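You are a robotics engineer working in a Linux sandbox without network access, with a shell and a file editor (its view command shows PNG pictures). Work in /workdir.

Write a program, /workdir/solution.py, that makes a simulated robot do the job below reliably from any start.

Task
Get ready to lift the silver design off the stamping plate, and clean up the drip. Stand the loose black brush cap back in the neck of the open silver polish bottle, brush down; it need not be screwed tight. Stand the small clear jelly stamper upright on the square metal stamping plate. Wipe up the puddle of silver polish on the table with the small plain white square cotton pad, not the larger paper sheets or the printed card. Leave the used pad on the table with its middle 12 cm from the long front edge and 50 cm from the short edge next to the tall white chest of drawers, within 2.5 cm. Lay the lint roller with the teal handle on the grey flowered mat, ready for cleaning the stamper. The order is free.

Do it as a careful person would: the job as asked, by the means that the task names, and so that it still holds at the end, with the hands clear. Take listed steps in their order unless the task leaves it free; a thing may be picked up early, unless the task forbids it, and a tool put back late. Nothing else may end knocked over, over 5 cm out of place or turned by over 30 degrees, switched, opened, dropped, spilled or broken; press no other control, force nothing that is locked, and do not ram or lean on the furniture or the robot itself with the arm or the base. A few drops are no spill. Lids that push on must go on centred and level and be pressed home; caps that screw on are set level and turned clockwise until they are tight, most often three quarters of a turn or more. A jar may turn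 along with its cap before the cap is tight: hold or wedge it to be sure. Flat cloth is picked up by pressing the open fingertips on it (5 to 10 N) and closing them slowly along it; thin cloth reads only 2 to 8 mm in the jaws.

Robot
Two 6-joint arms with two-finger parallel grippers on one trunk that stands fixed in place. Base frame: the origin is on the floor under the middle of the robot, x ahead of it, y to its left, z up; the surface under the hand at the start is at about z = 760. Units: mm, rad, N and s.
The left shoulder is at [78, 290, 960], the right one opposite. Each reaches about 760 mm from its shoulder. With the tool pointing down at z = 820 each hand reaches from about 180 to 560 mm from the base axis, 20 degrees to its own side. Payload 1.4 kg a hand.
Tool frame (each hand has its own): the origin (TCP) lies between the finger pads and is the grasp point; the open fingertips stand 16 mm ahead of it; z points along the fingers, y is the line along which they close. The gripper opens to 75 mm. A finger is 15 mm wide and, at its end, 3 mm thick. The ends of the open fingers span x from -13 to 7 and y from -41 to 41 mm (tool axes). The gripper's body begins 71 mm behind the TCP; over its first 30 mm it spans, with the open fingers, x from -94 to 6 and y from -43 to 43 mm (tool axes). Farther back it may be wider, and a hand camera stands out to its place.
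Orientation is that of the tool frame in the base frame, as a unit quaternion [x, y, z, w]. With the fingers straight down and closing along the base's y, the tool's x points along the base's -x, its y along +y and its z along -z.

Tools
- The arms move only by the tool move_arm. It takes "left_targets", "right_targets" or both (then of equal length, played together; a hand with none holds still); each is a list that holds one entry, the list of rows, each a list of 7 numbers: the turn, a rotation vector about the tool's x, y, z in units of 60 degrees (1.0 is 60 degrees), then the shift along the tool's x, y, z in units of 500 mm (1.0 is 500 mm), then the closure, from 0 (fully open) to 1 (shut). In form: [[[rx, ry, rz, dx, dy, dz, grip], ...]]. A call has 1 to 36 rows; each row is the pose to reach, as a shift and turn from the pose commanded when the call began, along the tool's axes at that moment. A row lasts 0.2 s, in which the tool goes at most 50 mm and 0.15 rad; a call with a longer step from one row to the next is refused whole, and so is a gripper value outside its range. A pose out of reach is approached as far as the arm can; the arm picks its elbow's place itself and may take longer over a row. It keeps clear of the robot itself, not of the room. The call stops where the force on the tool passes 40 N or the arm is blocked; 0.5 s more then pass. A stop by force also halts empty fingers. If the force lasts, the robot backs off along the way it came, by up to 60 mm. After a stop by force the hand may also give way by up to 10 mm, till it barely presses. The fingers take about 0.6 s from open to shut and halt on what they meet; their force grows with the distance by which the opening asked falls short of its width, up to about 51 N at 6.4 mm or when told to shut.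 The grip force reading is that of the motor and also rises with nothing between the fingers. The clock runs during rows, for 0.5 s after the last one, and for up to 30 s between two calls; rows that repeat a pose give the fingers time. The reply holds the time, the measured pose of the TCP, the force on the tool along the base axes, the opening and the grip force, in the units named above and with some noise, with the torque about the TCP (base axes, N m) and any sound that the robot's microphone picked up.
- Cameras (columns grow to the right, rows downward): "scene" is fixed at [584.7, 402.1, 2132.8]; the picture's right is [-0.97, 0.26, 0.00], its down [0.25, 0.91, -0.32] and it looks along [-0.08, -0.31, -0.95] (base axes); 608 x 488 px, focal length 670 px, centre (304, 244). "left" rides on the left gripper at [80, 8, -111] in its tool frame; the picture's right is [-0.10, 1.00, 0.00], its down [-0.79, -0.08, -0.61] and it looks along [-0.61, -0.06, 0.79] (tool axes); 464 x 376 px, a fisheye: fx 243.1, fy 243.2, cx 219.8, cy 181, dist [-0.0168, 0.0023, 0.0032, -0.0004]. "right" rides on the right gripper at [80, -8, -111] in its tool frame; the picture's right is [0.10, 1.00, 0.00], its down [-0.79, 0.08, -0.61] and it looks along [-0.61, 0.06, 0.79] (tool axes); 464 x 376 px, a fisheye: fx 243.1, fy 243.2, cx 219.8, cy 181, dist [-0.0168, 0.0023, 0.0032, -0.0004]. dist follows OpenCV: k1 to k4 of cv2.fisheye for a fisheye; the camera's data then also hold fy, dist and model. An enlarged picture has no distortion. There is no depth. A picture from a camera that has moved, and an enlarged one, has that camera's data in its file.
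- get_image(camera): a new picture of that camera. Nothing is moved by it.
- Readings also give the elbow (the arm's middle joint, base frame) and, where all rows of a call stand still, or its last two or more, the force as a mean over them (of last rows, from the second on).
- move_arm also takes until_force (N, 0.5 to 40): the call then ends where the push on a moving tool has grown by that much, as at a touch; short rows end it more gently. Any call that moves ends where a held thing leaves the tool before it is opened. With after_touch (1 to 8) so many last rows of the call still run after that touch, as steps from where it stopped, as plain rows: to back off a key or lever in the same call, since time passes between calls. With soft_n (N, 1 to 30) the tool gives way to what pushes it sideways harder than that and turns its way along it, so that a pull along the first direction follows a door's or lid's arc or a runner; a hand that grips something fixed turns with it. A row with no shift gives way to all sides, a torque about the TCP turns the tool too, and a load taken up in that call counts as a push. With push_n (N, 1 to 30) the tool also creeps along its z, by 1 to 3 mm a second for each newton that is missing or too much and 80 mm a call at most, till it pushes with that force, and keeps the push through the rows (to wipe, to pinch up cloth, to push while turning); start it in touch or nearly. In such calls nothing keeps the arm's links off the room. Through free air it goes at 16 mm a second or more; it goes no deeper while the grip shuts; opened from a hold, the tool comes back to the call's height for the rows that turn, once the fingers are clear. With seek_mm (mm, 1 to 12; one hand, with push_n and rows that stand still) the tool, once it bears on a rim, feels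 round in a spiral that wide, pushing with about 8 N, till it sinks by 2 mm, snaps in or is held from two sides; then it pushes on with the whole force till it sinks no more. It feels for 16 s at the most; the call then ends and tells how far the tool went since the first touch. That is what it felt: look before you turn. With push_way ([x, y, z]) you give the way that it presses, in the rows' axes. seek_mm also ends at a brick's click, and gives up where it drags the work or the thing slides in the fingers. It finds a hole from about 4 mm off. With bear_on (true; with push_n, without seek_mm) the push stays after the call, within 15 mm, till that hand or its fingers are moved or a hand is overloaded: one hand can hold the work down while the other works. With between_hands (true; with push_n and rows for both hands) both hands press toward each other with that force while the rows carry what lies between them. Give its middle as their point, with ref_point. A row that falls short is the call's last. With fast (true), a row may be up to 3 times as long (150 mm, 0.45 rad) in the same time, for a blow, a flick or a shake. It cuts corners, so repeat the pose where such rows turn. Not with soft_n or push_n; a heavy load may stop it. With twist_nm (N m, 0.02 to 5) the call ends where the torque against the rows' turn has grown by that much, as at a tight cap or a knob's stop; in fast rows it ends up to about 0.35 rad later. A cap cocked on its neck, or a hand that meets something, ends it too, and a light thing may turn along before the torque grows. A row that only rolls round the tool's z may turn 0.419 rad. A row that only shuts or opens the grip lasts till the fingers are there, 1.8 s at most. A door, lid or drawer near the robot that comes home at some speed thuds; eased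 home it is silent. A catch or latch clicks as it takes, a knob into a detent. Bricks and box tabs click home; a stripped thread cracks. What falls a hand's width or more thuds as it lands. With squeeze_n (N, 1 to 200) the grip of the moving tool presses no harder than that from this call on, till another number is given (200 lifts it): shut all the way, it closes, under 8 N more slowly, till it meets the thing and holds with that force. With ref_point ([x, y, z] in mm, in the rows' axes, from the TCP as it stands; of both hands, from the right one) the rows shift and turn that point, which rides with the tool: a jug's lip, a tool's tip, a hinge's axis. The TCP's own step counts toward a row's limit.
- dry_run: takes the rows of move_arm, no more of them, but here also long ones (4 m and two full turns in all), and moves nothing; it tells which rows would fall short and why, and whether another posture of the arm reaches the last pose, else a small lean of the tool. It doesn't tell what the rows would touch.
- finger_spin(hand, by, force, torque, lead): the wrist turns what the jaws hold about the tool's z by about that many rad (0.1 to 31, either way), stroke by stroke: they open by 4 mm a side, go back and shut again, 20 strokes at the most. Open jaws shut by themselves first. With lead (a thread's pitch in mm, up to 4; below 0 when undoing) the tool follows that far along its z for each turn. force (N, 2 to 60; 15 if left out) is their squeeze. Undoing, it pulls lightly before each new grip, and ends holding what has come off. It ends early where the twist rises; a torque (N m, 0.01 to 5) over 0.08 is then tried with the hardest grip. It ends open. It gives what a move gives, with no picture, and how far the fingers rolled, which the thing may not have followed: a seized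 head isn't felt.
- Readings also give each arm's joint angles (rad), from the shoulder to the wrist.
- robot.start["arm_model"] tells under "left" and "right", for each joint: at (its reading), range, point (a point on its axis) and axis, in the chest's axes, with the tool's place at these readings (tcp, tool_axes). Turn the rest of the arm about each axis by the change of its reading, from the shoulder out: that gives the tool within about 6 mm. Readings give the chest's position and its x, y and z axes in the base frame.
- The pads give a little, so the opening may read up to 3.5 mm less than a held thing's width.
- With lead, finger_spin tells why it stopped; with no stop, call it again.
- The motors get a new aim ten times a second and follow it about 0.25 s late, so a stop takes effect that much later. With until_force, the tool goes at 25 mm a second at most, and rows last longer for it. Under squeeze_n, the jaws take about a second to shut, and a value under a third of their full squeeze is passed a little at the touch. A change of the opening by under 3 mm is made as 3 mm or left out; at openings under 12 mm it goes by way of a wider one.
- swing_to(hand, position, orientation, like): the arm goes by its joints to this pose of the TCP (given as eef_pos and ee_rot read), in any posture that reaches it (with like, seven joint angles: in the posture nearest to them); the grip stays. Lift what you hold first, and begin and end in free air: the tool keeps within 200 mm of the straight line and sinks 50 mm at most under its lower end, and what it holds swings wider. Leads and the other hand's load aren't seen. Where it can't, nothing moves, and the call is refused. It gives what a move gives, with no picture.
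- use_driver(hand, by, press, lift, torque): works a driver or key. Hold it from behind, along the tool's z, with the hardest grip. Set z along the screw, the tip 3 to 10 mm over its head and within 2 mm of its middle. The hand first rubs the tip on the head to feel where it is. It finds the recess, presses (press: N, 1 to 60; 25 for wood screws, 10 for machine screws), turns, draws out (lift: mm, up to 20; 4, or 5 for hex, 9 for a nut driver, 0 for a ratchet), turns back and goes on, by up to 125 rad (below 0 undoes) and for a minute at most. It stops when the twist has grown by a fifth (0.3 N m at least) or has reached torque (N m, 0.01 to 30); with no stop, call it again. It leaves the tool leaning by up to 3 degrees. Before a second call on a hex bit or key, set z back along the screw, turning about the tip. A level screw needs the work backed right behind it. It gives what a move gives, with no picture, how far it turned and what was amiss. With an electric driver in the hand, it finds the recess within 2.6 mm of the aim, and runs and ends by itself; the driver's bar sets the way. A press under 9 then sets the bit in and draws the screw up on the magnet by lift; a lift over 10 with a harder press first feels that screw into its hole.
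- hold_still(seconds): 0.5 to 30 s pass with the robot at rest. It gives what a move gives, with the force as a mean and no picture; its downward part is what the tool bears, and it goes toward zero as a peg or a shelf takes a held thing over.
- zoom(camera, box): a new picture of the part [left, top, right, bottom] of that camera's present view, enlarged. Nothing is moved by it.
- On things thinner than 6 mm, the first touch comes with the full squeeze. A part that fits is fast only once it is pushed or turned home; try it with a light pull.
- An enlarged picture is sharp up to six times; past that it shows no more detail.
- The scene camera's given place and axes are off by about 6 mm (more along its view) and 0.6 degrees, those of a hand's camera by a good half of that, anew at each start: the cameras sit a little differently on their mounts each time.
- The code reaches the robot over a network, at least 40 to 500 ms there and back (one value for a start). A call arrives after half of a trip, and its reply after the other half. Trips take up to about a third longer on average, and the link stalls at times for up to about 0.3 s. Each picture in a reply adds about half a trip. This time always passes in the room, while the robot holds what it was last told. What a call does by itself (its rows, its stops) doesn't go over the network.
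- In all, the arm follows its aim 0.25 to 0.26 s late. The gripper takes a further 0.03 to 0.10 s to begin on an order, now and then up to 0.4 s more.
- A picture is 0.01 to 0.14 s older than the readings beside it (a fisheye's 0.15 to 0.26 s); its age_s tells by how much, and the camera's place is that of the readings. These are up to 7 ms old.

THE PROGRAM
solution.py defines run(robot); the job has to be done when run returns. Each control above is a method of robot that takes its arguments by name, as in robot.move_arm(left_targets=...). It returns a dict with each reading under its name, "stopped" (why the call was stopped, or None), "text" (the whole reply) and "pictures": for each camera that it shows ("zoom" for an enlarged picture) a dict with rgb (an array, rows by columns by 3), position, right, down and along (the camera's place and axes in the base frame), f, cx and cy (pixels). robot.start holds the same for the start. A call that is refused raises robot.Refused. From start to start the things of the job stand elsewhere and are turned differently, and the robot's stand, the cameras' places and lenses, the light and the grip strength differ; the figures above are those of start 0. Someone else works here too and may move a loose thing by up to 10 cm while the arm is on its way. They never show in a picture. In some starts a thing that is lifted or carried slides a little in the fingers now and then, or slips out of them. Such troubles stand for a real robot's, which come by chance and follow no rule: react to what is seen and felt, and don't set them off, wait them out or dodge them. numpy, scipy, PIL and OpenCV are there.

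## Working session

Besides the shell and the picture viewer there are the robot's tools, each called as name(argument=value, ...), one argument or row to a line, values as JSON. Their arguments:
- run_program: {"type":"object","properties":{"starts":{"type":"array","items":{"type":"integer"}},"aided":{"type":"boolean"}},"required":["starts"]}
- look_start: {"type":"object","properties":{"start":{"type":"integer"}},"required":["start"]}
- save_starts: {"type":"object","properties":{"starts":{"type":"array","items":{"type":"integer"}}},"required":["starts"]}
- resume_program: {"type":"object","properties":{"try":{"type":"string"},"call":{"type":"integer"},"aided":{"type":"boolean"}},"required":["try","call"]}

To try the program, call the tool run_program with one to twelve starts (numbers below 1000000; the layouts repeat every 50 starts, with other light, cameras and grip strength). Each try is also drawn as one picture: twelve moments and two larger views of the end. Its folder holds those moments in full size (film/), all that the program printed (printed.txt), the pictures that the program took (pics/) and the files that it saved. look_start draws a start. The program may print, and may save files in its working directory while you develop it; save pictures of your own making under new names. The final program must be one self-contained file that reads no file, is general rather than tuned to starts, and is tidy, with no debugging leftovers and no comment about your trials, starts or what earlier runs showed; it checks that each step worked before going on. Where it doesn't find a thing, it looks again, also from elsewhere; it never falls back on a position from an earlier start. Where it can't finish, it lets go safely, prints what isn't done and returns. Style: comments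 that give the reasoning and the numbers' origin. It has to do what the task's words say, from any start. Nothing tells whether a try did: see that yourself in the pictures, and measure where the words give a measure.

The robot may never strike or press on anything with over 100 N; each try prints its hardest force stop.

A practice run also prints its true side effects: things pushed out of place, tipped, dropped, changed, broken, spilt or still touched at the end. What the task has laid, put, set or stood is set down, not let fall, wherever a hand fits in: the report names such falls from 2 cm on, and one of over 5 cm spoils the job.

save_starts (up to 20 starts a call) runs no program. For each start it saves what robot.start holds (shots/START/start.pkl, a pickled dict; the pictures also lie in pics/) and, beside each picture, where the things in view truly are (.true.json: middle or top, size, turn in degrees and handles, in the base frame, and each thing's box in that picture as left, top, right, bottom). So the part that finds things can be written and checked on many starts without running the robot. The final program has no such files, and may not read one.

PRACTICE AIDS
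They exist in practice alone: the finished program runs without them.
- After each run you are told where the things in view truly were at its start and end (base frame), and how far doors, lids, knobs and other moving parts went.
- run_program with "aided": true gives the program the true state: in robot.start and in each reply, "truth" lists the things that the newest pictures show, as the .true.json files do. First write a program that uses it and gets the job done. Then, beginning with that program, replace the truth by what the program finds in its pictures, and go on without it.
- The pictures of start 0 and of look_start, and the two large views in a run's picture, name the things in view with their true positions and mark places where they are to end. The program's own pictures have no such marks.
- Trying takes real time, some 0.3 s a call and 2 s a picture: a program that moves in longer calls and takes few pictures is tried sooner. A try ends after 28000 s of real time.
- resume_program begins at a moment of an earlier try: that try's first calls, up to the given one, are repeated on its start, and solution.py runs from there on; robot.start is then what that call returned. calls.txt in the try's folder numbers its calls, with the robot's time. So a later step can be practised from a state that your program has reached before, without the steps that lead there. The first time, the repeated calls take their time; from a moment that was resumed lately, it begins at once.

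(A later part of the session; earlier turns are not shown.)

run_program(
  starts=[532,533,534,535,536,537,540,541,542,543,544,545],
)

```text
start 532: the program ran to its end; ended at 607 s after 429 calls; force stops 0; side effects: none; picture: runs/083_start532/film.png
truly, at the start (base frame, mm): polish brush cap middle [541.0, 85.0, 770.0], turned 32.0 degrees; silver stamping polish middle [434.0, 6.0, 785.0], turned -134.0 degrees; jelly stamper middle [553.0, 243.0, 784.0], turned -5.0 degrees; penguin stamping plate middle [539.0, 112.0, 762.0], turned 126.0 degrees; cotton pad middle [300.0, -50.0, 761.0], its own corners [[269.0, -27.0, 761.0], [277.0, -81.0, 761.0], [331.0, -73.0, 761.0], [323.0, -19.0, 761.0]], 100% lying open; table front strip top [255.0, 100.0, 760.0], turned -90.0 degrees; lint roller middle [328.0, 421.0, 783.0], turned -87.0 degrees; flowered work mat middle [548.0, 100.0, 761.0], turned -90.0 degrees; sticky roll middle [331.0, 370.0, 783.0], turned to -0.0 degrees (shut 0.0, open 360.0); practice nail on the white stand middle [440.0, 270.0, 778.0], turned -95.0 degrees; practice nail on the grey stand middle [433.0, 215.0, 778.0], turned -78.0 degrees; polish brush cap middle [455.0, -155.0, 798.0], turned -115.0 degrees; practice nail on the pink stand middle [450.0, 355.0, 777.0], turned -86.0 degrees; practice nail on the black stand middle [500.0, 275.0, 778.0], turned -104.0 degrees; practice nail on the yellow stand middle [455.0, 415.0, 777.0], turned -68.0 degrees; blue stamping polish middle [455.0, -155.0, 783.0], turned -115.0 degrees
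truly, at the end (base frame, mm): polish brush cap middle [434.0, 6.0, 804.0], turned -109.0 degrees; silver stamping polish middle [434.0, 6.0, 785.0], turned -134.0 degrees; jelly stamper middle [540.0, 112.0, 785.0], turned -12.0 degrees; penguin stamping plate middle [539.0, 112.0, 762.0], turned 127.0 degrees; cotton pad middle [246.0, -152.0, 761.0], its own corners [[217.0, -127.0, 761.0], [222.0, -182.0, 761.0], [276.0, -177.0, 761.0], [271.0, -122.0, 761.0]], 100% lying open; table front strip top [255.0, 100.0, 760.0], turned -90.0 degrees; lint roller middle [538.0, 209.0, 784.0], turned -141.0 degrees; flowered work mat middle [548.0, 100.0, 761.0], turned -90.0 degrees; practice nail on the yellow stand middle [455.0, 415.0, 777.0], turned -68.0 degrees; practice nail on the pink stand middle [450.0, 355.0, 777.0], turned -86.0 degrees; dotting tool middle [462.0, 481.0, 764.0], turned -4.0 degrees; clean-up brush middle [465.0, 523.0, 764.0], turned 3.0 degrees; polish brush cap middle [470.0, -280.0, 798.0], turned -59.0 degrees; practice nail on the white stand middle [440.0, 270.0, 778.0], turned -95.0 degrees
truly, parts that move: sticky roll turns from 0 (shut) to 360 (open) degrees: -0 at the start, -0 to 0.8 on the way, 0.5 at the end; jelly stamper head slides from 0 (shut) to 4 (open) mm: -0 at the start, -0 to -0 on the way, -0 at the end
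All steps are done.

start 533: the program ran to its end; ended at 732 s after 459 calls; force stops 0; side effects: none; picture: runs/083_start533/film.png
truly, at the start (base frame, mm): polish brush cap middle [641.0, -15.0, 770.0], turned 32.0 degrees; silver stamping polish middle [543.0, -76.0, 785.0], turned -125.0 degrees; jelly stamper middle [654.0, 161.0, 784.0], turned 15.0 degrees; penguin stamping plate middle [639.0, 12.0, 762.0], turned 126.0 degrees; cotton pad middle [400.0, -150.0, 761.0], its own corners [[369.0, -127.0, 761.0], [377.0, -181.0, 761.0], [431.0, -173.0, 761.0], [423.0, -119.0, 761.0]], 100% lying open; table front strip top [355.0, 0.0, 760.0], turned -90.0 degrees; lint roller middle [395.0, 378.0, 783.0], turned -153.0 degrees; flowered work mat middle [648.0, 0.0, 761.0], turned -90.0 degrees; sticky roll middle [349.0, 354.0, 783.0], turned to -0.0 degrees (shut 0.0, open 360.0); practice nail on the grey stand middle [533.0, 115.0, 778.0], turned -78.0 degrees; practice nail on the white stand middle [540.0, 170.0, 778.0], turned -95.0 degrees; polish brush cap middle [555.0, -255.0, 798.0], turned -115.0 degrees; blue stamping polish middle [555.0, -255.0, 783.0], turned -115.0 degrees; practice nail on the pink stand middle [550.0, 255.0, 777.0], turned -86.0 degrees; polish brush cap middle [565.0, -315.0, 798.0], turned -101.0 degrees; practice nail on the black stand middle [600.0, 175.0, 778.0], turned -104.0 degrees
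truly, at the end (base frame, mm): polish brush cap middle [542.0, -75.0, 804.0], turned -29.0 degrees; silver stamping polish middle [542.0, -75.0, 785.0], turned -125.0 degrees; jelly stamper middle [638.0, 14.0, 785.0], turned -15.0 degrees; penguin stamping plate middle [638.0, 13.0, 762.0], turned 126.0 degrees; cotton pad middle [349.0, -252.0, 761.0], its own corners [[319.0, -227.0, 761.0], [324.0, -281.0, 761.0], [378.0, -276.0, 761.0], [373.0, -222.0, 761.0]], 100% lying open; table front strip top [355.0, 0.0, 760.0], turned -90.0 degrees; lint roller middle [611.0, 87.0, 784.0], turned 45.0 degrees; flowered work mat middle [647.0, 2.0, 761.0], turned -90.0 degrees
truly, parts that move: sticky roll turns from 0 (shut) to 360 (open) degrees: -0 at the start, -4.2 to 4.5 on the way, 4.2 at the end; jelly stamper head slides from 0 (shut) to 4 (open) mm: -0 at the start, -0 to -0 on the way, -0 at the end
All steps are done.

start 534: the program ran to its end; ended at 744 s after 552 calls; force stops 0; side effects: none; picture: runs/083_start534/film.png
truly, at the start (base frame, mm): polish brush cap middle [641.0, 35.0, 770.0], turned 32.0 degrees; silver stamping polish middle [545.0, -19.0, 785.0], turned 30.0 degrees; jelly stamper middle [710.0, 77.0, 784.0], turned 159.0 degrees; penguin stamping plate middle [639.0, 62.0, 762.0], turned 126.0 degrees; cotton pad middle [400.0, -100.0, 761.0], its own corners [[369.0, -77.0, 761.0], [377.0, -131.0, 761.0], [431.0, -123.0, 761.0], [423.0, -69.0, 761.0]], 100% lying open; table front strip top [355.0, 50.0, 760.0], turned -90.0 degrees; lint roller middle [392.0, 375.0, 783.0], turned 133.0 degrees; flowered work mat middle [648.0, 50.0, 761.0], turned -90.0 degrees; polish brush cap middle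 [555.0, -205.0, 798.0], turned -115.0 degrees; practice nail on the grey stand middle [533.0, 165.0, 778.0], turned -78.0 degrees; sticky roll middle [358.0, 412.0, 783.0], turned to -0.0 degrees (shut 0.0, open 360.0); practice nail on the white stand middle [540.0, 220.0, 778.0], turned -95.0 degrees; polish brush cap middle [565.0, -265.0, 798.0], turned -101.0 degrees; blue stamping polish middle [555.0, -205.0, 783.0], turned -115.0 degrees; white stamping polish middle [565.0, -265.0, 783.0], turned -101.0 degrees; practice nail on the pink stand middle [550.0, 305.0, 777.0], turned -86.0 degrees
truly, at the end (base frame, mm): polish brush cap middle [545.0, -20.0, 804.0], turned -106.0 degrees; silver stamping polish middle [545.0, -20.0, 785.0], turned 34.0 degrees; jelly stamper middle [638.0, 63.0, 785.0], turned 159.0 degrees; penguin stamping plate middle [639.0, 62.0, 762.0], turned 126.0 degrees; cotton pad middle [353.0, -202.0, 761.0], its own corners [[324.0, -178.0, 761.0], [329.0, -232.0, 761.0], [383.0, -227.0, 761.0], [378.0, -172.0, 761.0]], 100% lying open; table front strip top [355.0, 50.0, 760.0], turned -90.0 degrees; lint roller middle [612.0, 135.0, 784.0], turned 47.0 degrees; flowered work mat middle [647.0, 51.0, 761.0], turned -90.0 degrees
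truly, parts that move: sticky roll turns from 0 (shut) to 360 (open) degrees: -0 at the start, -1 to 0.5 on the way, -1 at the end; jelly stamper head slides from 0 (shut) to 4 (open) mm: -0 at the start, -0 to -0 on the way, -0 at the end
Not done: stand the brush cap in the bottle

start 535: the program ran to its end; ended at 747 s after 492 calls; force stops 0; side effects: none; picture: runs/083_start535/film.png
truly, at the start (base frame, mm): polish brush cap middle [641.0, -15.0, 770.0], turned 32.0 degrees; silver stamping polish middle [601.0, -115.0, 785.0], turned 60.0 degrees; jelly stamper middle [667.0, 75.0, 784.0], turned 106.0 degrees; penguin stamping plate middle [639.0, 12.0, 762.0], turned 126.0 degrees; cotton pad middle [400.0, -150.0, 761.0], its own corners [[369.0, -127.0, 761.0], [377.0, -181.0, 761.0], [431.0, -173.0, 761.0], [423.0, -119.0, 761.0]], 100% lying open; table front strip top [355.0, 0.0, 760.0], turned -90.0 degrees; lint roller middle [401.0, 227.0, 783.0], turned -96.0 degrees; flowered work mat middle [648.0, 0.0, 761.0], turned -90.0 degrees; sticky roll middle [396.0, 176.0, 783.0], turned to -0.0 degrees (shut 0.0, open 360.0); polish brush cap middle [555.0, -255.0, 798.0], turned -115.0 degrees; blue stamping polish middle [555.0, -255.0, 783.0], turned -115.0 degrees; practice nail on the grey stand middle [533.0, 115.0, 778.0], turned -78.0 degrees; polish brush cap middle [565.0, -315.0, 798.0], turned -101.0 degrees; practice nail on the white stand middle [540.0, 170.0, 778.0], turned -95.0 degrees; white stamping polish middle [565.0, -315.0, 783.0], turned -101.0 degrees; polish brush cap middle [625.0, -260.0, 798.0], turned -87.0 degrees
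truly, at the end (base frame, mm): polish brush cap middle [596.0, -115.0, 804.0], turned -34.0 degrees; silver stamping polish middle [596.0, -115.0, 785.0], turned 62.0 degrees; jelly stamper middle [627.0, 7.0, 785.0], turned 84.0 degrees; penguin stamping plate middle [634.0, 11.0, 762.0], turned 127.0 degrees; cotton pad middle [345.0, -251.0, 761.0], its own corners [[316.0, -226.0, 761.0], [321.0, -279.0, 761.0], [374.0, -276.0, 761.0], [370.0, -222.0, 761.0]], 100% lying open; table front strip top [355.0, 0.0, 760.0], turned -90.0 degrees; lint roller middle [560.0, -3.0, 784.0], turned -97.0 degrees; flowered work mat middle [643.0, -1.0, 761.0], turned -90.0 degrees
truly, parts that move: sticky roll turns from 0 (shut) to 360 (open) degrees: -0 at the start, -0 to 14.9 on the way, 8.7 at the end; jelly stamper head slides from 0 (shut) to 4 (open) mm: -0 at the start, -0 to -0 on the way, -0 at the end; dispenser lid turns from 0 (shut) to 125 (open) degrees: 0 at the start, 0 to 0 on the way, 0 at the end
All steps are done.

start 536: the program ran to its end; ended at 649 s after 478 calls; force stops 0; side effects: none; picture: runs/083_start536/film.png
truly, at the start (base frame, mm): polish brush cap middle [591.0, 36.0, 770.0], turned 32.0 degrees; silver stamping polish middle [534.0, -54.0, 785.0], turned -10.0 degrees; jelly stamper middle [699.0, 139.0, 784.0], turned -35.0 degrees; penguin stamping plate middle [589.0, 62.0, 762.0], turned 127.0 degrees; cotton pad middle [350.0, -100.0, 761.0], its own corners [[319.0, -77.0, 761.0], [327.0, -131.0, 761.0], [381.0, -123.0, 761.0], [373.0, -69.0, 761.0]], 100% lying open; table front strip top [305.0, 50.0, 760.0], turned -90.0 degrees; lint roller middle [387.0, 294.0, 783.0], turned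 79.0 degrees; flowered work mat middle [598.0, 50.0, 761.0], turned -90.0 degrees; sticky roll middle [397.0, 344.0, 783.0], turned to -0.0 degrees (shut 0.0, open 360.0); polish brush cap middle [505.0, -205.0, 798.0], turned -115.0 degrees; practice nail on the grey stand middle [483.0, 165.0, 778.0], turned -78.0 degrees; practice nail on the white stand middle [490.0, 220.0, 778.0], turned -95.0 degrees; blue stamping polish middle [505.0, -205.0, 783.0], turned -115.0 degrees; polish brush cap middle [515.0, -265.0, 798.0], turned -101.0 degrees; practice nail on the pink stand middle [500.0, 305.0, 777.0], turned -86.0 degrees; practice nail on the black stand middle [550.0, 225.0, 778.0], turned -104.0 degrees
truly, at the end (base frame, mm): polish brush cap middle [534.0, -55.0, 804.0], turned -40.0 degrees; silver stamping polish middle [534.0, -55.0, 785.0], turned -10.0 degrees; jelly stamper middle [588.0, 62.0, 785.0], turned -35.0 degrees; penguin stamping plate middle [589.0, 62.0, 762.0], turned 126.0 degrees; cotton pad middle [300.0, -203.0, 761.0], its own corners [[271.0, -177.0, 761.0], [274.0, -232.0, 761.0], [329.0, -228.0, 761.0], [325.0, -174.0, 761.0]], 100% lying open; table front strip top [305.0, 50.0, 760.0], turned -90.0 degrees; lint roller middle [563.0, 143.0, 784.0], turned 45.0 degrees; flowered work mat middle [598.0, 50.0, 761.0], turned -90.0 degrees
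truly, parts that move: sticky roll turns from 0 (shut) to 360 (open) degrees: -0 at the start, -2.5 to 0.5 on the way, -2.2 at the end; jelly stamper head slides from 0 (shut) to 4 (open) mm: -0 at the start, -0 to -0 on the way, -0 at the end; dispenser lid turns from 0 (shut) to 125 (open) degrees: 0 at the start, 0 to 0 on the way, 0 at the end
All steps are done.

start 537: the program ran to its end; ended at 562 s after 421 calls; force stops 0; side effects: none; picture: runs/083_start537/film.png
truly, at the start (base frame, mm): polish brush cap middle [591.0, 85.0, 770.0], turned 32.0 degrees; silver stamping polish middle [534.0, 190.0, 785.0], turned 95.0 degrees; jelly stamper middle [688.0, 239.0, 784.0], turned 19.0 degrees; penguin stamping plate middle [589.0, 112.0, 762.0], turned 126.0 degrees; cotton pad middle [350.0, -50.0, 761.0], its own corners [[319.0, -27.0, 761.0], [327.0, -81.0, 761.0], [381.0, -73.0, 761.0], [373.0, -19.0, 761.0]], 100% lying open; table front strip top [305.0, 100.0, 760.0], turned -90.0 degrees; lint roller middle [313.0, 314.0, 783.0], turned -136.0 degrees; flowered work mat middle [598.0, 100.0, 761.0], turned -90.0 degrees; sticky roll middle [277.0, 278.0, 783.0], turned to -0.0 degrees (shut 0.0, open 360.0); practice nail on the grey stand middle [483.0, 215.0, 778.0], turned -78.0 degrees; polish brush cap middle [505.0, -155.0, 798.0], turned -115.0 degrees; practice nail on the white stand middle [490.0, 270.0, 778.0], turned -95.0 degrees; blue stamping polish middle [505.0, -155.0, 783.0], turned -115.0 degrees; polish brush cap middle [515.0, -215.0, 798.0], turned -101.0 degrees; practice nail on the pink stand middle [500.0, 355.0, 777.0], turned -86.0 degrees; practice nail on the black stand middle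 [550.0, 275.0, 778.0], turned -104.0 degrees
truly, at the end (base frame, mm): polish brush cap middle [530.0, 188.0, 804.0], turned 61.0 degrees; jelly stamper middle [585.0, 109.0, 785.0], turned 3.0 degrees; penguin stamping plate middle [584.0, 108.0, 762.0], turned 125.0 degrees; cotton pad middle [308.0, -150.0, 761.0], its own corners [[277.0, -129.0, 761.0], [286.0, -181.0, 761.0], [340.0, -172.0, 761.0], [330.0, -119.0, 761.0]], 100% lying open; table front strip top [305.0, 100.0, 760.0], turned -90.0 degrees; lint roller middle [497.0, 37.0, 784.0], turned 89.0 degrees; flowered work mat middle [592.0, 96.0, 761.0], turned -92.0 degrees
truly, parts that move: sticky roll turns from 0 (shut) to 360 (open) degrees: -0 at the start, -1 to 1 on the way, 0.7 at the end; jelly stamper head slides from 0 (shut) to 4 (open) mm: -0 at the start, -0 to -0 on the way, -0 at the end; dryer fan turns from 0 (shut) to 360 (open) degrees: 0 at the start, 0 to 0 on the way, 0 at the end; dryer power key slides from 0 (shut) to 2 (open) mm: -0 at the start, -0 to -0 on the way, -0 at the end
Could not stand the stamper on the plate this time: the stamper is not where it was
All steps are done.

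start 540: the program ran to its end; ended at 841 s after 472 calls; force stops 0; side effects: none; picture: runs/083_start540/film.png
truly, at the start (base frame, mm): polish brush cap middle [641.0, 85.0, 770.0], turned 32.0 degrees; silver stamping polish middle [561.0, 90.0, 785.0], turned 70.0 degrees; jelly stamper middle [636.0, 201.0, 784.0], turned -14.0 degrees; penguin stamping plate middle [639.0, 112.0, 762.0], turned 126.0 degrees; cotton pad middle [400.0, -50.0, 761.0], its own corners [[369.0, -27.0, 761.0], [377.0, -81.0, 761.0], [431.0, -73.0, 761.0], [423.0, -19.0, 761.0]], 100% lying open; table front strip top [355.0, 100.0, 760.0], turned -90.0 degrees; lint roller middle [309.0, 491.0, 783.0], turned 29.0 degrees; flowered work mat middle [648.0, 100.0, 761.0], turned -90.0 degrees; practice nail on the grey stand middle [533.0, 215.0, 778.0], turned -78.0 degrees; practice nail on the white stand middle [540.0, 270.0, 778.0], turned -95.0 degrees; practice nail on the pink stand middle [550.0, 355.0, 777.0], turned -86.0 degrees; polish brush cap middle [555.0, -155.0, 798.0], turned -115.0 degrees; practice nail on the black stand middle [600.0, 275.0, 778.0], turned -104.0 degrees; sticky roll middle [354.0, 516.0, 783.0], turned to -0.0 degrees (shut 0.0, open 360.0); blue stamping polish middle [555.0, -155.0, 783.0], turned -115.0 degrees; practice nail on the yellow stand middle [555.0, 415.0, 777.0], turned -68.0 degrees
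truly, at the end (base frame, mm): polish brush cap middle [560.0, 87.0, 804.0], turned 17.0 degrees; silver stamping polish middle [560.0, 87.0, 785.0], turned 63.0 degrees; jelly stamper middle [642.0, 110.0, 785.0], turned -29.0 degrees; penguin stamping plate middle [639.0, 111.0, 762.0], turned 126.0 degrees; cotton pad middle [355.0, -154.0, 761.0], its own corners [[327.0, -129.0, 761.0], [331.0, -183.0, 761.0], [385.0, -179.0, 761.0], [380.0, -125.0, 761.0]], 100% lying open; table front strip top [355.0, 100.0, 760.0], turned -90.0 degrees; lint roller middle [628.0, 198.0, 784.0], turned 32.0 degrees; flowered work mat middle [648.0, 100.0, 761.0], turned -90.0 degrees
truly, parts that move: sticky roll turns from 0 (shut) to 360 (open) degrees: -0 at the start, -20.2 to -0 on the way, -12.8 at the end; jelly stamper head slides from 0 (shut) to 4 (open) mm: -0 at the start, -0 to -0 on the way, -0 at the end
All steps are done.

start 541: the program ran to its end; ended at 666 s after 401 calls; force stops 0; side effects: none; picture: runs/083_start541/film.png
truly, at the start (base frame, mm): polish brush cap middle [541.0, 35.0, 770.0], turned 32.0 degrees; silver stamping polish middle [472.0, 88.0, 785.0], turned -4.0 degrees; jelly stamper middle [660.0, 125.0, 784.0], turned -179.0 degrees; penguin stamping plate middle [539.0, 62.0, 762.0], turned 126.0 degrees; cotton pad middle [300.0, -100.0, 761.0], its own corners [[269.0, -77.0, 761.0], [277.0, -131.0, 761.0], [331.0, -123.0, 761.0], [323.0, -69.0, 761.0]], 100% lying open; table front strip top [255.0, 50.0, 760.0], turned -90.0 degrees; lint roller middle [369.0, 380.0, 783.0], turned -78.0 degrees; flowered work mat middle [548.0, 50.0, 761.0], turned -90.0 degrees; practice nail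 on the grey stand middle [433.0, 165.0, 778.0], turned -78.0 degrees; practice nail on the white stand middle [440.0, 220.0, 778.0], turned -95.0 degrees; sticky roll middle [379.0, 330.0, 783.0], turned to -0.0 degrees (shut 0.0, open 360.0); polish brush cap middle [455.0, -205.0, 798.0], turned -115.0 degrees; practice nail on the pink stand middle [450.0, 305.0, 777.0], turned -86.0 degrees; practice nail on the black stand middle [500.0, 225.0, 778.0], turned -104.0 degrees; blue stamping polish middle [455.0, -205.0, 783.0], turned -115.0 degrees; practice nail on the yellow stand middle [455.0, 365.0, 777.0], turned -68.0 degrees
truly, at the end (base frame, mm): polish brush cap middle [474.0, 88.0, 804.0], turned 52.0 degrees; silver stamping polish middle [474.0, 88.0, 785.0], turned -4.0 degrees; jelly stamper middle [541.0, 66.0, 785.0], turned 173.0 degrees; penguin stamping plate middle [543.0, 61.0, 762.0], turned 127.0 degrees; cotton pad middle [249.0, -201.0, 761.0], its own corners [[219.0, -176.0, 761.0], [224.0, -231.0, 761.0], [278.0, -226.0, 761.0], [274.0, -171.0, 761.0]], 100% lying open; table front strip top [255.0, 50.0, 760.0], turned -90.0 degrees; lint roller middle [451.0, -30.0, 784.0], turned -82.0 degrees; flowered work mat middle [551.0, 51.0, 761.0], turned -90.0 degrees; practice nail on the yellow stand middle [455.0, 365.0, 777.0], turned -68.0 degrees; polish brush cap middle [470.0, -330.0, 798.0], turned -59.0 degrees; clean-up brush middle [465.0, 473.0, 764.0], turned 3.0 degrees; dotting tool middle [462.0, 431.0, 764.0], turned -4.0 degrees; practice nail on the pink stand middle [450.0, 305.0, 777.0], turned -86.0 degrees; gel polish bottle middle [470.0, -330.0, 783.0], turned -59.0 degrees; polish brush cap middle [465.0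, -265.0, 798.0], turned -101.0 degrees
truly, parts that move: sticky roll turns from 0 (shut) to 360 (open) degrees: -0 at the start, -2.7 to 1.3 on the way, -0.3 at the end; jelly stamper head slides from 0 (shut) to 4 (open) mm: -0 at the start, -0 to -0 on the way, -0 at the end
All steps are done.

start 542: the program ran to its end; ended at 768 s after 529 calls; force stops 0; side effects: none; picture: runs/083_start542/film.png
truly, at the start (base frame, mm): polish brush cap middle [641.0, 35.0, 770.0], turned 32.0 degrees; silver stamping polish middle [563.0, -79.0, 785.0], turned -176.0 degrees; jelly stamper middle [717.0, 155.0, 784.0], turned 24.0 degrees; penguin stamping plate middle [639.0, 62.0, 762.0], turned 126.0 degrees; cotton pad middle [400.0, -100.0, 761.0], its own corners [[369.0, -77.0, 761.0], [377.0, -131.0, 761.0], [431.0, -123.0, 761.0], [423.0, -69.0, 761.0]], 100% lying open; table front strip top [355.0, 50.0, 760.0], turned -90.0 degrees; lint roller middle [382.0, 225.0, 783.0], turned 67.0 degrees; flowered work mat middle [648.0, 50.0, 761.0], turned -90.0 degrees; sticky roll middle [402.0, 273.0, 783.0], turned to -0.0 degrees (shut 0.0, open 360.0); practice nail on the grey stand middle [533.0, 165.0, 778.0], turned -78.0 degrees; polish brush cap middle [555.0, -205.0, 798.0], turned -115.0 degrees; practice nail on the white stand middle [540.0, 220.0, 778.0], turned -95.0 degrees; blue stamping polish middle [555.0, -205.0, 783.0], turned -115.0 degrees; polish brush cap middle [565.0, -265.0, 798.0], turned -101.0 degrees; white stamping polish middle [565.0, -265.0, 783.0], turned -101.0 degrees; practice nail on the pink stand middle [550.0, 305.0, 777.0], turned -86.0 degrees
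truly, at the end (base frame, mm): polish brush cap middle [558.0, -81.0, 804.0], turned -42.0 degrees; silver stamping polish middle [558.0, -81.0, 785.0], turned -179.0 degrees; jelly stamper middle [634.0, 64.0, 785.0], turned 24.0 degrees; penguin stamping plate middle [637.0, 63.0, 762.0], turned 126.0 degrees; cotton pad middle [350.0, -205.0, 761.0], its own corners [[320.0, -181.0, 761.0], [325.0, -235.0, 761.0], [380.0, -230.0, 761.0], [374.0, -176.0, 761.0]], 100% lying open; table front strip top [355.0, 50.0, 760.0], turned -90.0 degrees; lint roller middle [609.0, 139.0, 784.0], turned 46.0 degrees; flowered work mat middle [646.0, 52.0, 761.0], turned -90.0 degrees
truly, parts that move: sticky roll turns from 0 (shut) to 360 (open) degrees: -0 at the start, -21.1 to -0 on the way, -20.7 at the end; jelly stamper head slides from 0 (shut) to 4 (open) mm: -0 at the start, -0 to -0 on the way, -0 at the end
All steps are done.

start 543: the program ran to its end; ended at 621 s after 398 calls; force stops 0; side effects: none; picture: runs/083_start543/film.png
truly, at the start (base frame, mm): polish brush cap middle [641.0, 85.0, 770.0], turned 32.0 degrees; silver stamping polish middle [557.0, 134.0, 785.0], turned -91.0 degrees; jelly stamper middle [664.0, 229.0, 784.0], turned -1.0 degrees; penguin stamping plate middle [639.0, 112.0, 762.0], turned 126.0 degrees; cotton pad middle [400.0, -50.0, 761.0], its own corners [[369.0, -27.0, 761.0], [377.0, -81.0, 761.0], [431.0, -73.0, 761.0], [423.0, -19.0, 761.0]], 100% lying open; table front strip top [355.0, 100.0, 760.0], turned -90.0 degrees; lint roller middle [345.0, 368.0, 783.0], turned -2.0 degrees; flowered work mat middle [648.0, 100.0, 761.0], turned -90.0 degrees; sticky roll middle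 [396.0, 366.0, 783.0], turned to -0.0 degrees (shut 0.0, open 360.0); practice nail on the grey stand middle [533.0, 215.0, 778.0], turned -78.0 degrees; practice nail on the white stand middle [540.0, 270.0, 778.0], turned -95.0 degrees; practice nail on the pink stand middle [550.0, 355.0, 777.0], turned -86.0 degrees; polish brush cap middle [555.0, -155.0, 798.0], turned -115.0 degrees; practice nail on the black stand middle [600.0, 275.0, 778.0], turned -104.0 degrees; practice nail on the yellow stand middle [555.0, 415.0, 777.0], turned -68.0 degrees; blue stamping polish middle [555.0, -155.0, 783.0], turned -115.0 degrees
truly, at the end (base frame, mm): polish brush cap middle [556.0, 131.0, 804.0], turned 41.0 degrees; silver stamping polish middle [556.0, 131.0, 785.0], turned -95.0 degrees; jelly stamper middle [642.0, 113.0, 785.0], turned -16.0 degrees; penguin stamping plate middle [641.0, 112.0, 762.0], turned 127.0 degrees; cotton pad middle [354.0, -155.0, 761.0], its own corners [[322.0, -134.0, 761.0], [332.0, -185.0, 761.0], [386.0, -176.0, 761.0], [375.0, -123.0, 761.0]], 100% lying open; table front strip top [355.0, 100.0, 760.0], turned -90.0 degrees; lint roller middle [627.0, 193.0, 784.0], turned 15.0 degrees; flowered work mat middle [648.0, 100.0, 761.0], turned -90.0 degrees
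truly, parts that move: sticky roll turns from 0 (shut) to 360 (open) degrees: -0 at the start, -9 to -0 on the way, -7.9 at the end; jelly stamper head slides from 0 (shut) to 4 (open) mm: -0 at the start, -0 to -0 on the way, -0 at the end
All steps are done.

start 544: the program ran to its end; ended at 726 s after 548 calls; force stops 0; side effects: none; picture: runs/083_start544/film.png
truly, at the start (base frame, mm): polish brush cap middle [591.0, -15.0, 770.0], turned 32.0 degrees; silver stamping polish middle [518.0, -13.0, 785.0], turned -7.0 degrees; jelly stamper middle [635.0, 89.0, 784.0], turned -123.0 degrees; penguin stamping plate middle [589.0, 12.0, 762.0], turned 126.0 degrees; cotton pad middle [350.0, -150.0, 761.0], its own corners [[319.0, -127.0, 761.0], [327.0, -181.0, 761.0], [381.0, -173.0, 761.0], [373.0, -119.0, 761.0]], 100% lying open; table front strip top [305.0, 0.0, 760.0], turned -90.0 degrees; lint roller middle [296.0, 282.0, 783.0], turned -136.0 degrees; flowered work mat middle [598.0, 0.0, 761.0], turned -90.0 degrees; sticky roll middle [260.0, 246.0, 783.0], turned to -0.0 degrees (shut 0.0, open 360.0); practice nail on the grey stand middle [483.0, 115.0, 778.0], turned -78.0 degrees; practice nail on the white stand middle [490.0, 170.0, 778.0], turned -95.0 degrees; practice nail on the pink stand middle [500.0, 255.0, 777.0], turned -86.0 degrees; practice nail on the black stand middle [550.0, 175.0, 778.0], turned -104.0 degrees; practice nail on the yellow stand middle [505.0, 315.0, 777.0], turned -68.0 degrees; polish brush cap middle [505.0, -255.0, 798.0], turned -115.0 degrees; practice nail on the green stand middle [560.0, 255.0, 777.0], turned -77.0 degrees
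truly, at the end (base frame, mm): polish brush cap middle [518.0, -12.0, 804.0], turned 87.0 degrees; silver stamping polish middle [518.0, -12.0, 785.0], turned -6.0 degrees; jelly stamper middle [587.0, 12.0, 785.0], turned -115.0 degrees; penguin stamping plate middle [588.0, 12.0, 762.0], turned 126.0 degrees; cotton pad middle [303.0, -257.0, 761.0], its own corners [[267.0, -242.0, 761.0], [287.0, -292.0, 761.0], [338.0, -272.0, 761.0], [318.0, -222.0, 761.0]], 100% lying open; table front strip top [305.0, 0.0, 760.0], turned -90.0 degrees; lint roller middle [569.0, 101.0, 784.0], turned 46.0 degrees; flowered work mat middle [598.0, 0.0, 761.0], turned -90.0 degrees; polish brush cap middle [520.0, -380.0, 798.0], turned -59.0 degrees
truly, parts that move: sticky roll turns from 0 (shut) to 360 (open) degrees: -0 at the start, -0.7 to 2.6 on the way, 1.5 at the end; jelly stamper head slides from 0 (shut) to 4 (open) mm: -0 at the start, -0 to -0 on the way, -0 at the end
All steps are done.

start 545: the program ran to its end; ended at 793 s after 605 calls; force stops 0; side effects: none; picture: runs/083_start545/film.png
truly, at the start (base frame, mm): polish brush cap middle [641.0, -14.0, 770.0], turned 32.0 degrees; silver stamping polish middle [548.0, 2.0, 785.0], turned 72.0 degrees; jelly stamper middle [724.0, 164.0, 784.0], turned -50.0 degrees; penguin stamping plate middle [639.0, 12.0, 762.0], turned 127.0 degrees; cotton pad middle [400.0, -150.0, 761.0], its own corners [[369.0, -127.0, 761.0], [377.0, -181.0, 761.0], [431.0, -173.0, 761.0], [423.0, -119.0, 761.0]], 100% lying open; table front strip top [355.0, 0.0, 760.0], turned -90.0 degrees; lint roller middle [271.0, 269.0, 783.0], turned -87.0 degrees; flowered work mat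 middle [648.0, 0.0, 761.0], turned -90.0 degrees; sticky roll middle [273.0, 217.0, 783.0], turned to -0.0 degrees (shut 0.0, open 360.0); practice nail on the grey stand middle [533.0, 115.0, 778.0], turned -78.0 degrees; practice nail on the white stand middle [540.0, 170.0, 778.0], turned -95.0 degrees; polish brush cap middle [555.0, -255.0, 798.0], turned -115.0 degrees; blue stamping polish middle [555.0, -255.0, 783.0], turned -115.0 degrees; practice nail on the pink stand middle [550.0, 255.0, 777.0], turned -86.0 degrees; practice nail on the black stand middle [600.0, 175.0, 778.0], turned -104.0 degrees; polish brush cap middle [565.0, -315.0, 798.0], turned -101.0 degrees
truly, at the end (base frame, mm): polish brush cap middle [550.0, 3.0, 804.0], turned 98.0 degrees; silver stamping polish middle [550.0, 3.0, 785.0], turned 73.0 degrees; jelly stamper middle [636.0, 13.0, 785.0], turned -42.0 degrees; penguin stamping plate middle [639.0, 12.0, 762.0], turned 126.0 degrees; cotton pad middle [355.0, -253.0, 761.0], its own corners [[322.0, -234.0, 761.0], [335.0, -286.0, 761.0], [388.0, -272.0, 761.0], [375.0, -220.0, 761.0]], 100% lying open; table front strip top [355.0, 0.0, 760.0], turned -90.0 degrees; lint roller middle [652.0, 101.0, 784.0], turned 23.0 degrees; flowered work mat middle [648.0, 0.0, 761.0], turned -90.0 degrees
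truly, parts that move: sticky roll turns from 0 (shut) to 360 (open) degrees: -0 at the start, -1.9 to -0 on the way, -1 at the end; jelly stamper head slides from 0 (shut) to 4 (open) mm: -0 at the start, -0 to -0 on the way, -0 at the end; dryer fan turns from 0 (shut) to 360 (open) degrees: 0 at the start, 0 to 0 on the way, 0 at the end
All steps are done.
```

```bash
cd /workdir && cat runs/083_start534/printed.txt | tail -20 && python t127.py $(ls -d runs/082_* | xargs -n1 basename) && cp v/b.png v/b082.png && python t127.py $(ls -d runs/083_* | xargs -n1 basename) && cp v/b.png v/b083.png; ls src; wc -l src/*
```

```text
Not done: stand the brush cap in the bottle
a_core.py
b_outline.py
c_arm.py
d_plan.py
e_things.py
f_survey.py
g_errand.py
h_job.py
   329 src/a_core.py
   135 src/b_outline.py
   318 src/c_arm.py
   103 src/d_plan.py
   257 src/e_things.py
   160 src/f_survey.py
   508 src/g_errand.py
   420 src/h_job.py
  2230 totalTraceback (most recent call last):
  File "/workdir/t127.py", line 11, in <module>
    S=last_survey(run,which);P=S.wide
  File "/workdir/t125.py", line 24, in last_survey
    return M.Survey(mat,M.robot_stand(facing),{},[])
           ~~~~~~~~^^^^^^^^^^^^^^^^^^^^^^^^^^^^^^^^^
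  File "/tmp/built_30456.py", line 1159, in __init__
    self.wide = Plan(mat.scene.cover(corners(middle, half), 0.9), middle, half, 1.0)
                     ~~~~~~~~~~~~~~~^^^^^^^^^^^^^^^^^^^^^^^^^^^^
  File "/tmp/built_30456.py", line 199, in cover
    reply = self.robot.zoom(camera="scene", box=box[[0, 2]].ravel().tolist())
  File "/workdir/t125.py", line 18, in zoom
    def zoom(s,camera,box): return {'pictures':{'zoom':load(s.fs.pop(0))}}
                                                            ~~~~~~~~^^^
IndexError: pop from empty list
```

View /workdir/v/b083.png

```text
The path /workdir/v/b083.png does not exist. Please provide a valid path.
```

```bash
cd /workdir && cat t127.py && sed -n 1,40p t125.py; python t127.py $(ls -d runs/082_* | grep -v -e 538 -e 539| xargs -n1 basename) && cp v/b.png v/b082.png ; python t127.py $(ls -d runs/083_* | xargs -n1 basename) && cp v/b.png v/b083.png
```

```text
"first and last surveys' table strip, and the program's own measure of polish left"
import sys,numpy as np,cv2
from t125 import *
M.Survey._stands=lambda *a:[];M.Survey._clutter=lambda *a:[]
seek=M.Survey.seek
M.Survey.seek=lambda s,shape,plan: seek(s,shape,plan) if shape in (M.PAD,M.ROLLER) else None
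ims=[]
for run in sys.argv[1:]:
    pair=[]
    for which in (-1,):
        S=last_survey(run,which);P=S.wide
        pts=M.grid(M.at_height(S.mat.centre+[-260,-70,0],760),(110,240),1.0)
        im=P.view.sample(pts).astype(np.float32);im=np.clip(im*190/np.percentile(im.reshape(-1,3),75,axis=0),0,255).astype(np.uint8)
        a=[len(p) for p in S.puddles(P)]
        cv2.putText(im,f'{run[9:]} {a}',(2,14),0,.5,(255,0,0));pair.append(im)
    ims.append(np.hstack(pair))
while len(ims)%3: ims.append(0*ims[0])
Image.fromarray(np.vstack([np.hstack(ims[i:i+3]) for i in range(0,len(ims),3)])).save('v/b.png')
"Roller.find on the last survey of a plain run"
import sys,glob,json,os,numpy as np,dev,cv2
from PIL import Image
from scipy import ndimage
np.set_printoptions(precision=2,suppress=True,linewidth=200)
M=dev.load()
def load(f):
    d=json.load(open(f));d['rgb']=np.array(Image.open(f[:-5]+'.png').convert('RGB'));return d
num=lambda f:int(os.path.basename(f).split('_')[0])
def last_survey(run,which=-1):
    fs=sorted(glob.glob(f'runs/{run}/pics/*.json'),key=num)
    sc=[num(f) for f in fs if 'scene' in f]
    facing=0
    class Fake:
        start={'pictures':{'scene':load([f for f in fs if 'scene' in f][0])}}
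        def go(s,first): s.fs=[f for f in fs if num(f)>=first];return s
        def get_image(s,camera): return {'pictures':{'scene':load(s.fs.pop(0))}}
        def zoom(s,camera,box): return {'pictures':{'zoom':load(s.fs.pop(0))}}
    r=Fake().go(sc[1]);c,yaw=M.find_mat(M.SceneCamera(r,0.).picture(),np.array([600,0,M.MAT_Z]),84)
    facing=-yaw;mat=M.Mat(M.SceneCamera(r.go(sc[2]),facing),M.turn(2,facing)@c)
    nz=lambda n:sum(1 for f in fs if n<num(f)<=n+10 and 'zoom' in f)
    sv=[n for n in sc if nz(n)>=10]
    r.go(sv[which])
    return M.Survey(mat,M.robot_stand(facing),{},[])
if __name__=='__main__':
    S=last_survey(sys.argv[1]);plan=S.wide;R=M.ROLLER
    print({k.name:v for k,v in S.places.items()})
    hue,sat,_=cv2.split(cv2.cvtColor(cv2.GaussianBlur(plan.view.rgb,(0,0),1),cv2.COLOR_RGB2HSV))
    teal=plan.overhead(np.uint8((np.abs(hue-94.0)<14)&(sat>75)),R.z)
    labels,count=ndimage.label(M.broad(teal,3/plan.step))
    for l in range(1,count+1):
        xy=np.float64(plan.points[labels==l][:,:2]);_,sp,_=np.linalg.svd(xy-xy.mean(0),full_matrices=False)
        print(l,xy.mean(0),np.sqrt(12/len(xy))*sp)
    print(R.find(plan))
    Image.fromarray(np.hstack([plan.view.rgb.astype(np.uint8),np.dstack([teal*255]*3).astype(np.uint8)])).save('v/a.png')Traceback (most recent call last):
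  File "/workdir/t127.py", line 11, in <module>
    S=last_survey(run,which);P=S.wide
  File "/workdir/t125.py", line 24, in last_survey
    return M.Survey(mat,M.robot_stand(facing),{},[])
           ~~~~~~~~^^^^^^^^^^^^^^^^^^^^^^^^^^^^^^^^^
  File "/tmp/built_30513.py", line 1159, in __init__
    self.wide = Plan(mat.scene.cover(corners(middle, half), 0.9), middle, half, 1.0)
                     ~~~~~~~~~~~~~~~^^^^^^^^^^^^^^^^^^^^^^^^^^^^
  File "/tmp/built_30513.py", line 199, in cover
    reply = self.robot.zoom(camera="scene", box=box[[0, 2]].ravel().tolist())
  File "/workdir/t125.py", line 18, in zoom
    def zoom(s,camera,box): return {'pictures':{'zoom':load(s.fs.pop(0))}}
                                                            ~~~~~~~~^^^
IndexError: pop from empty list
```

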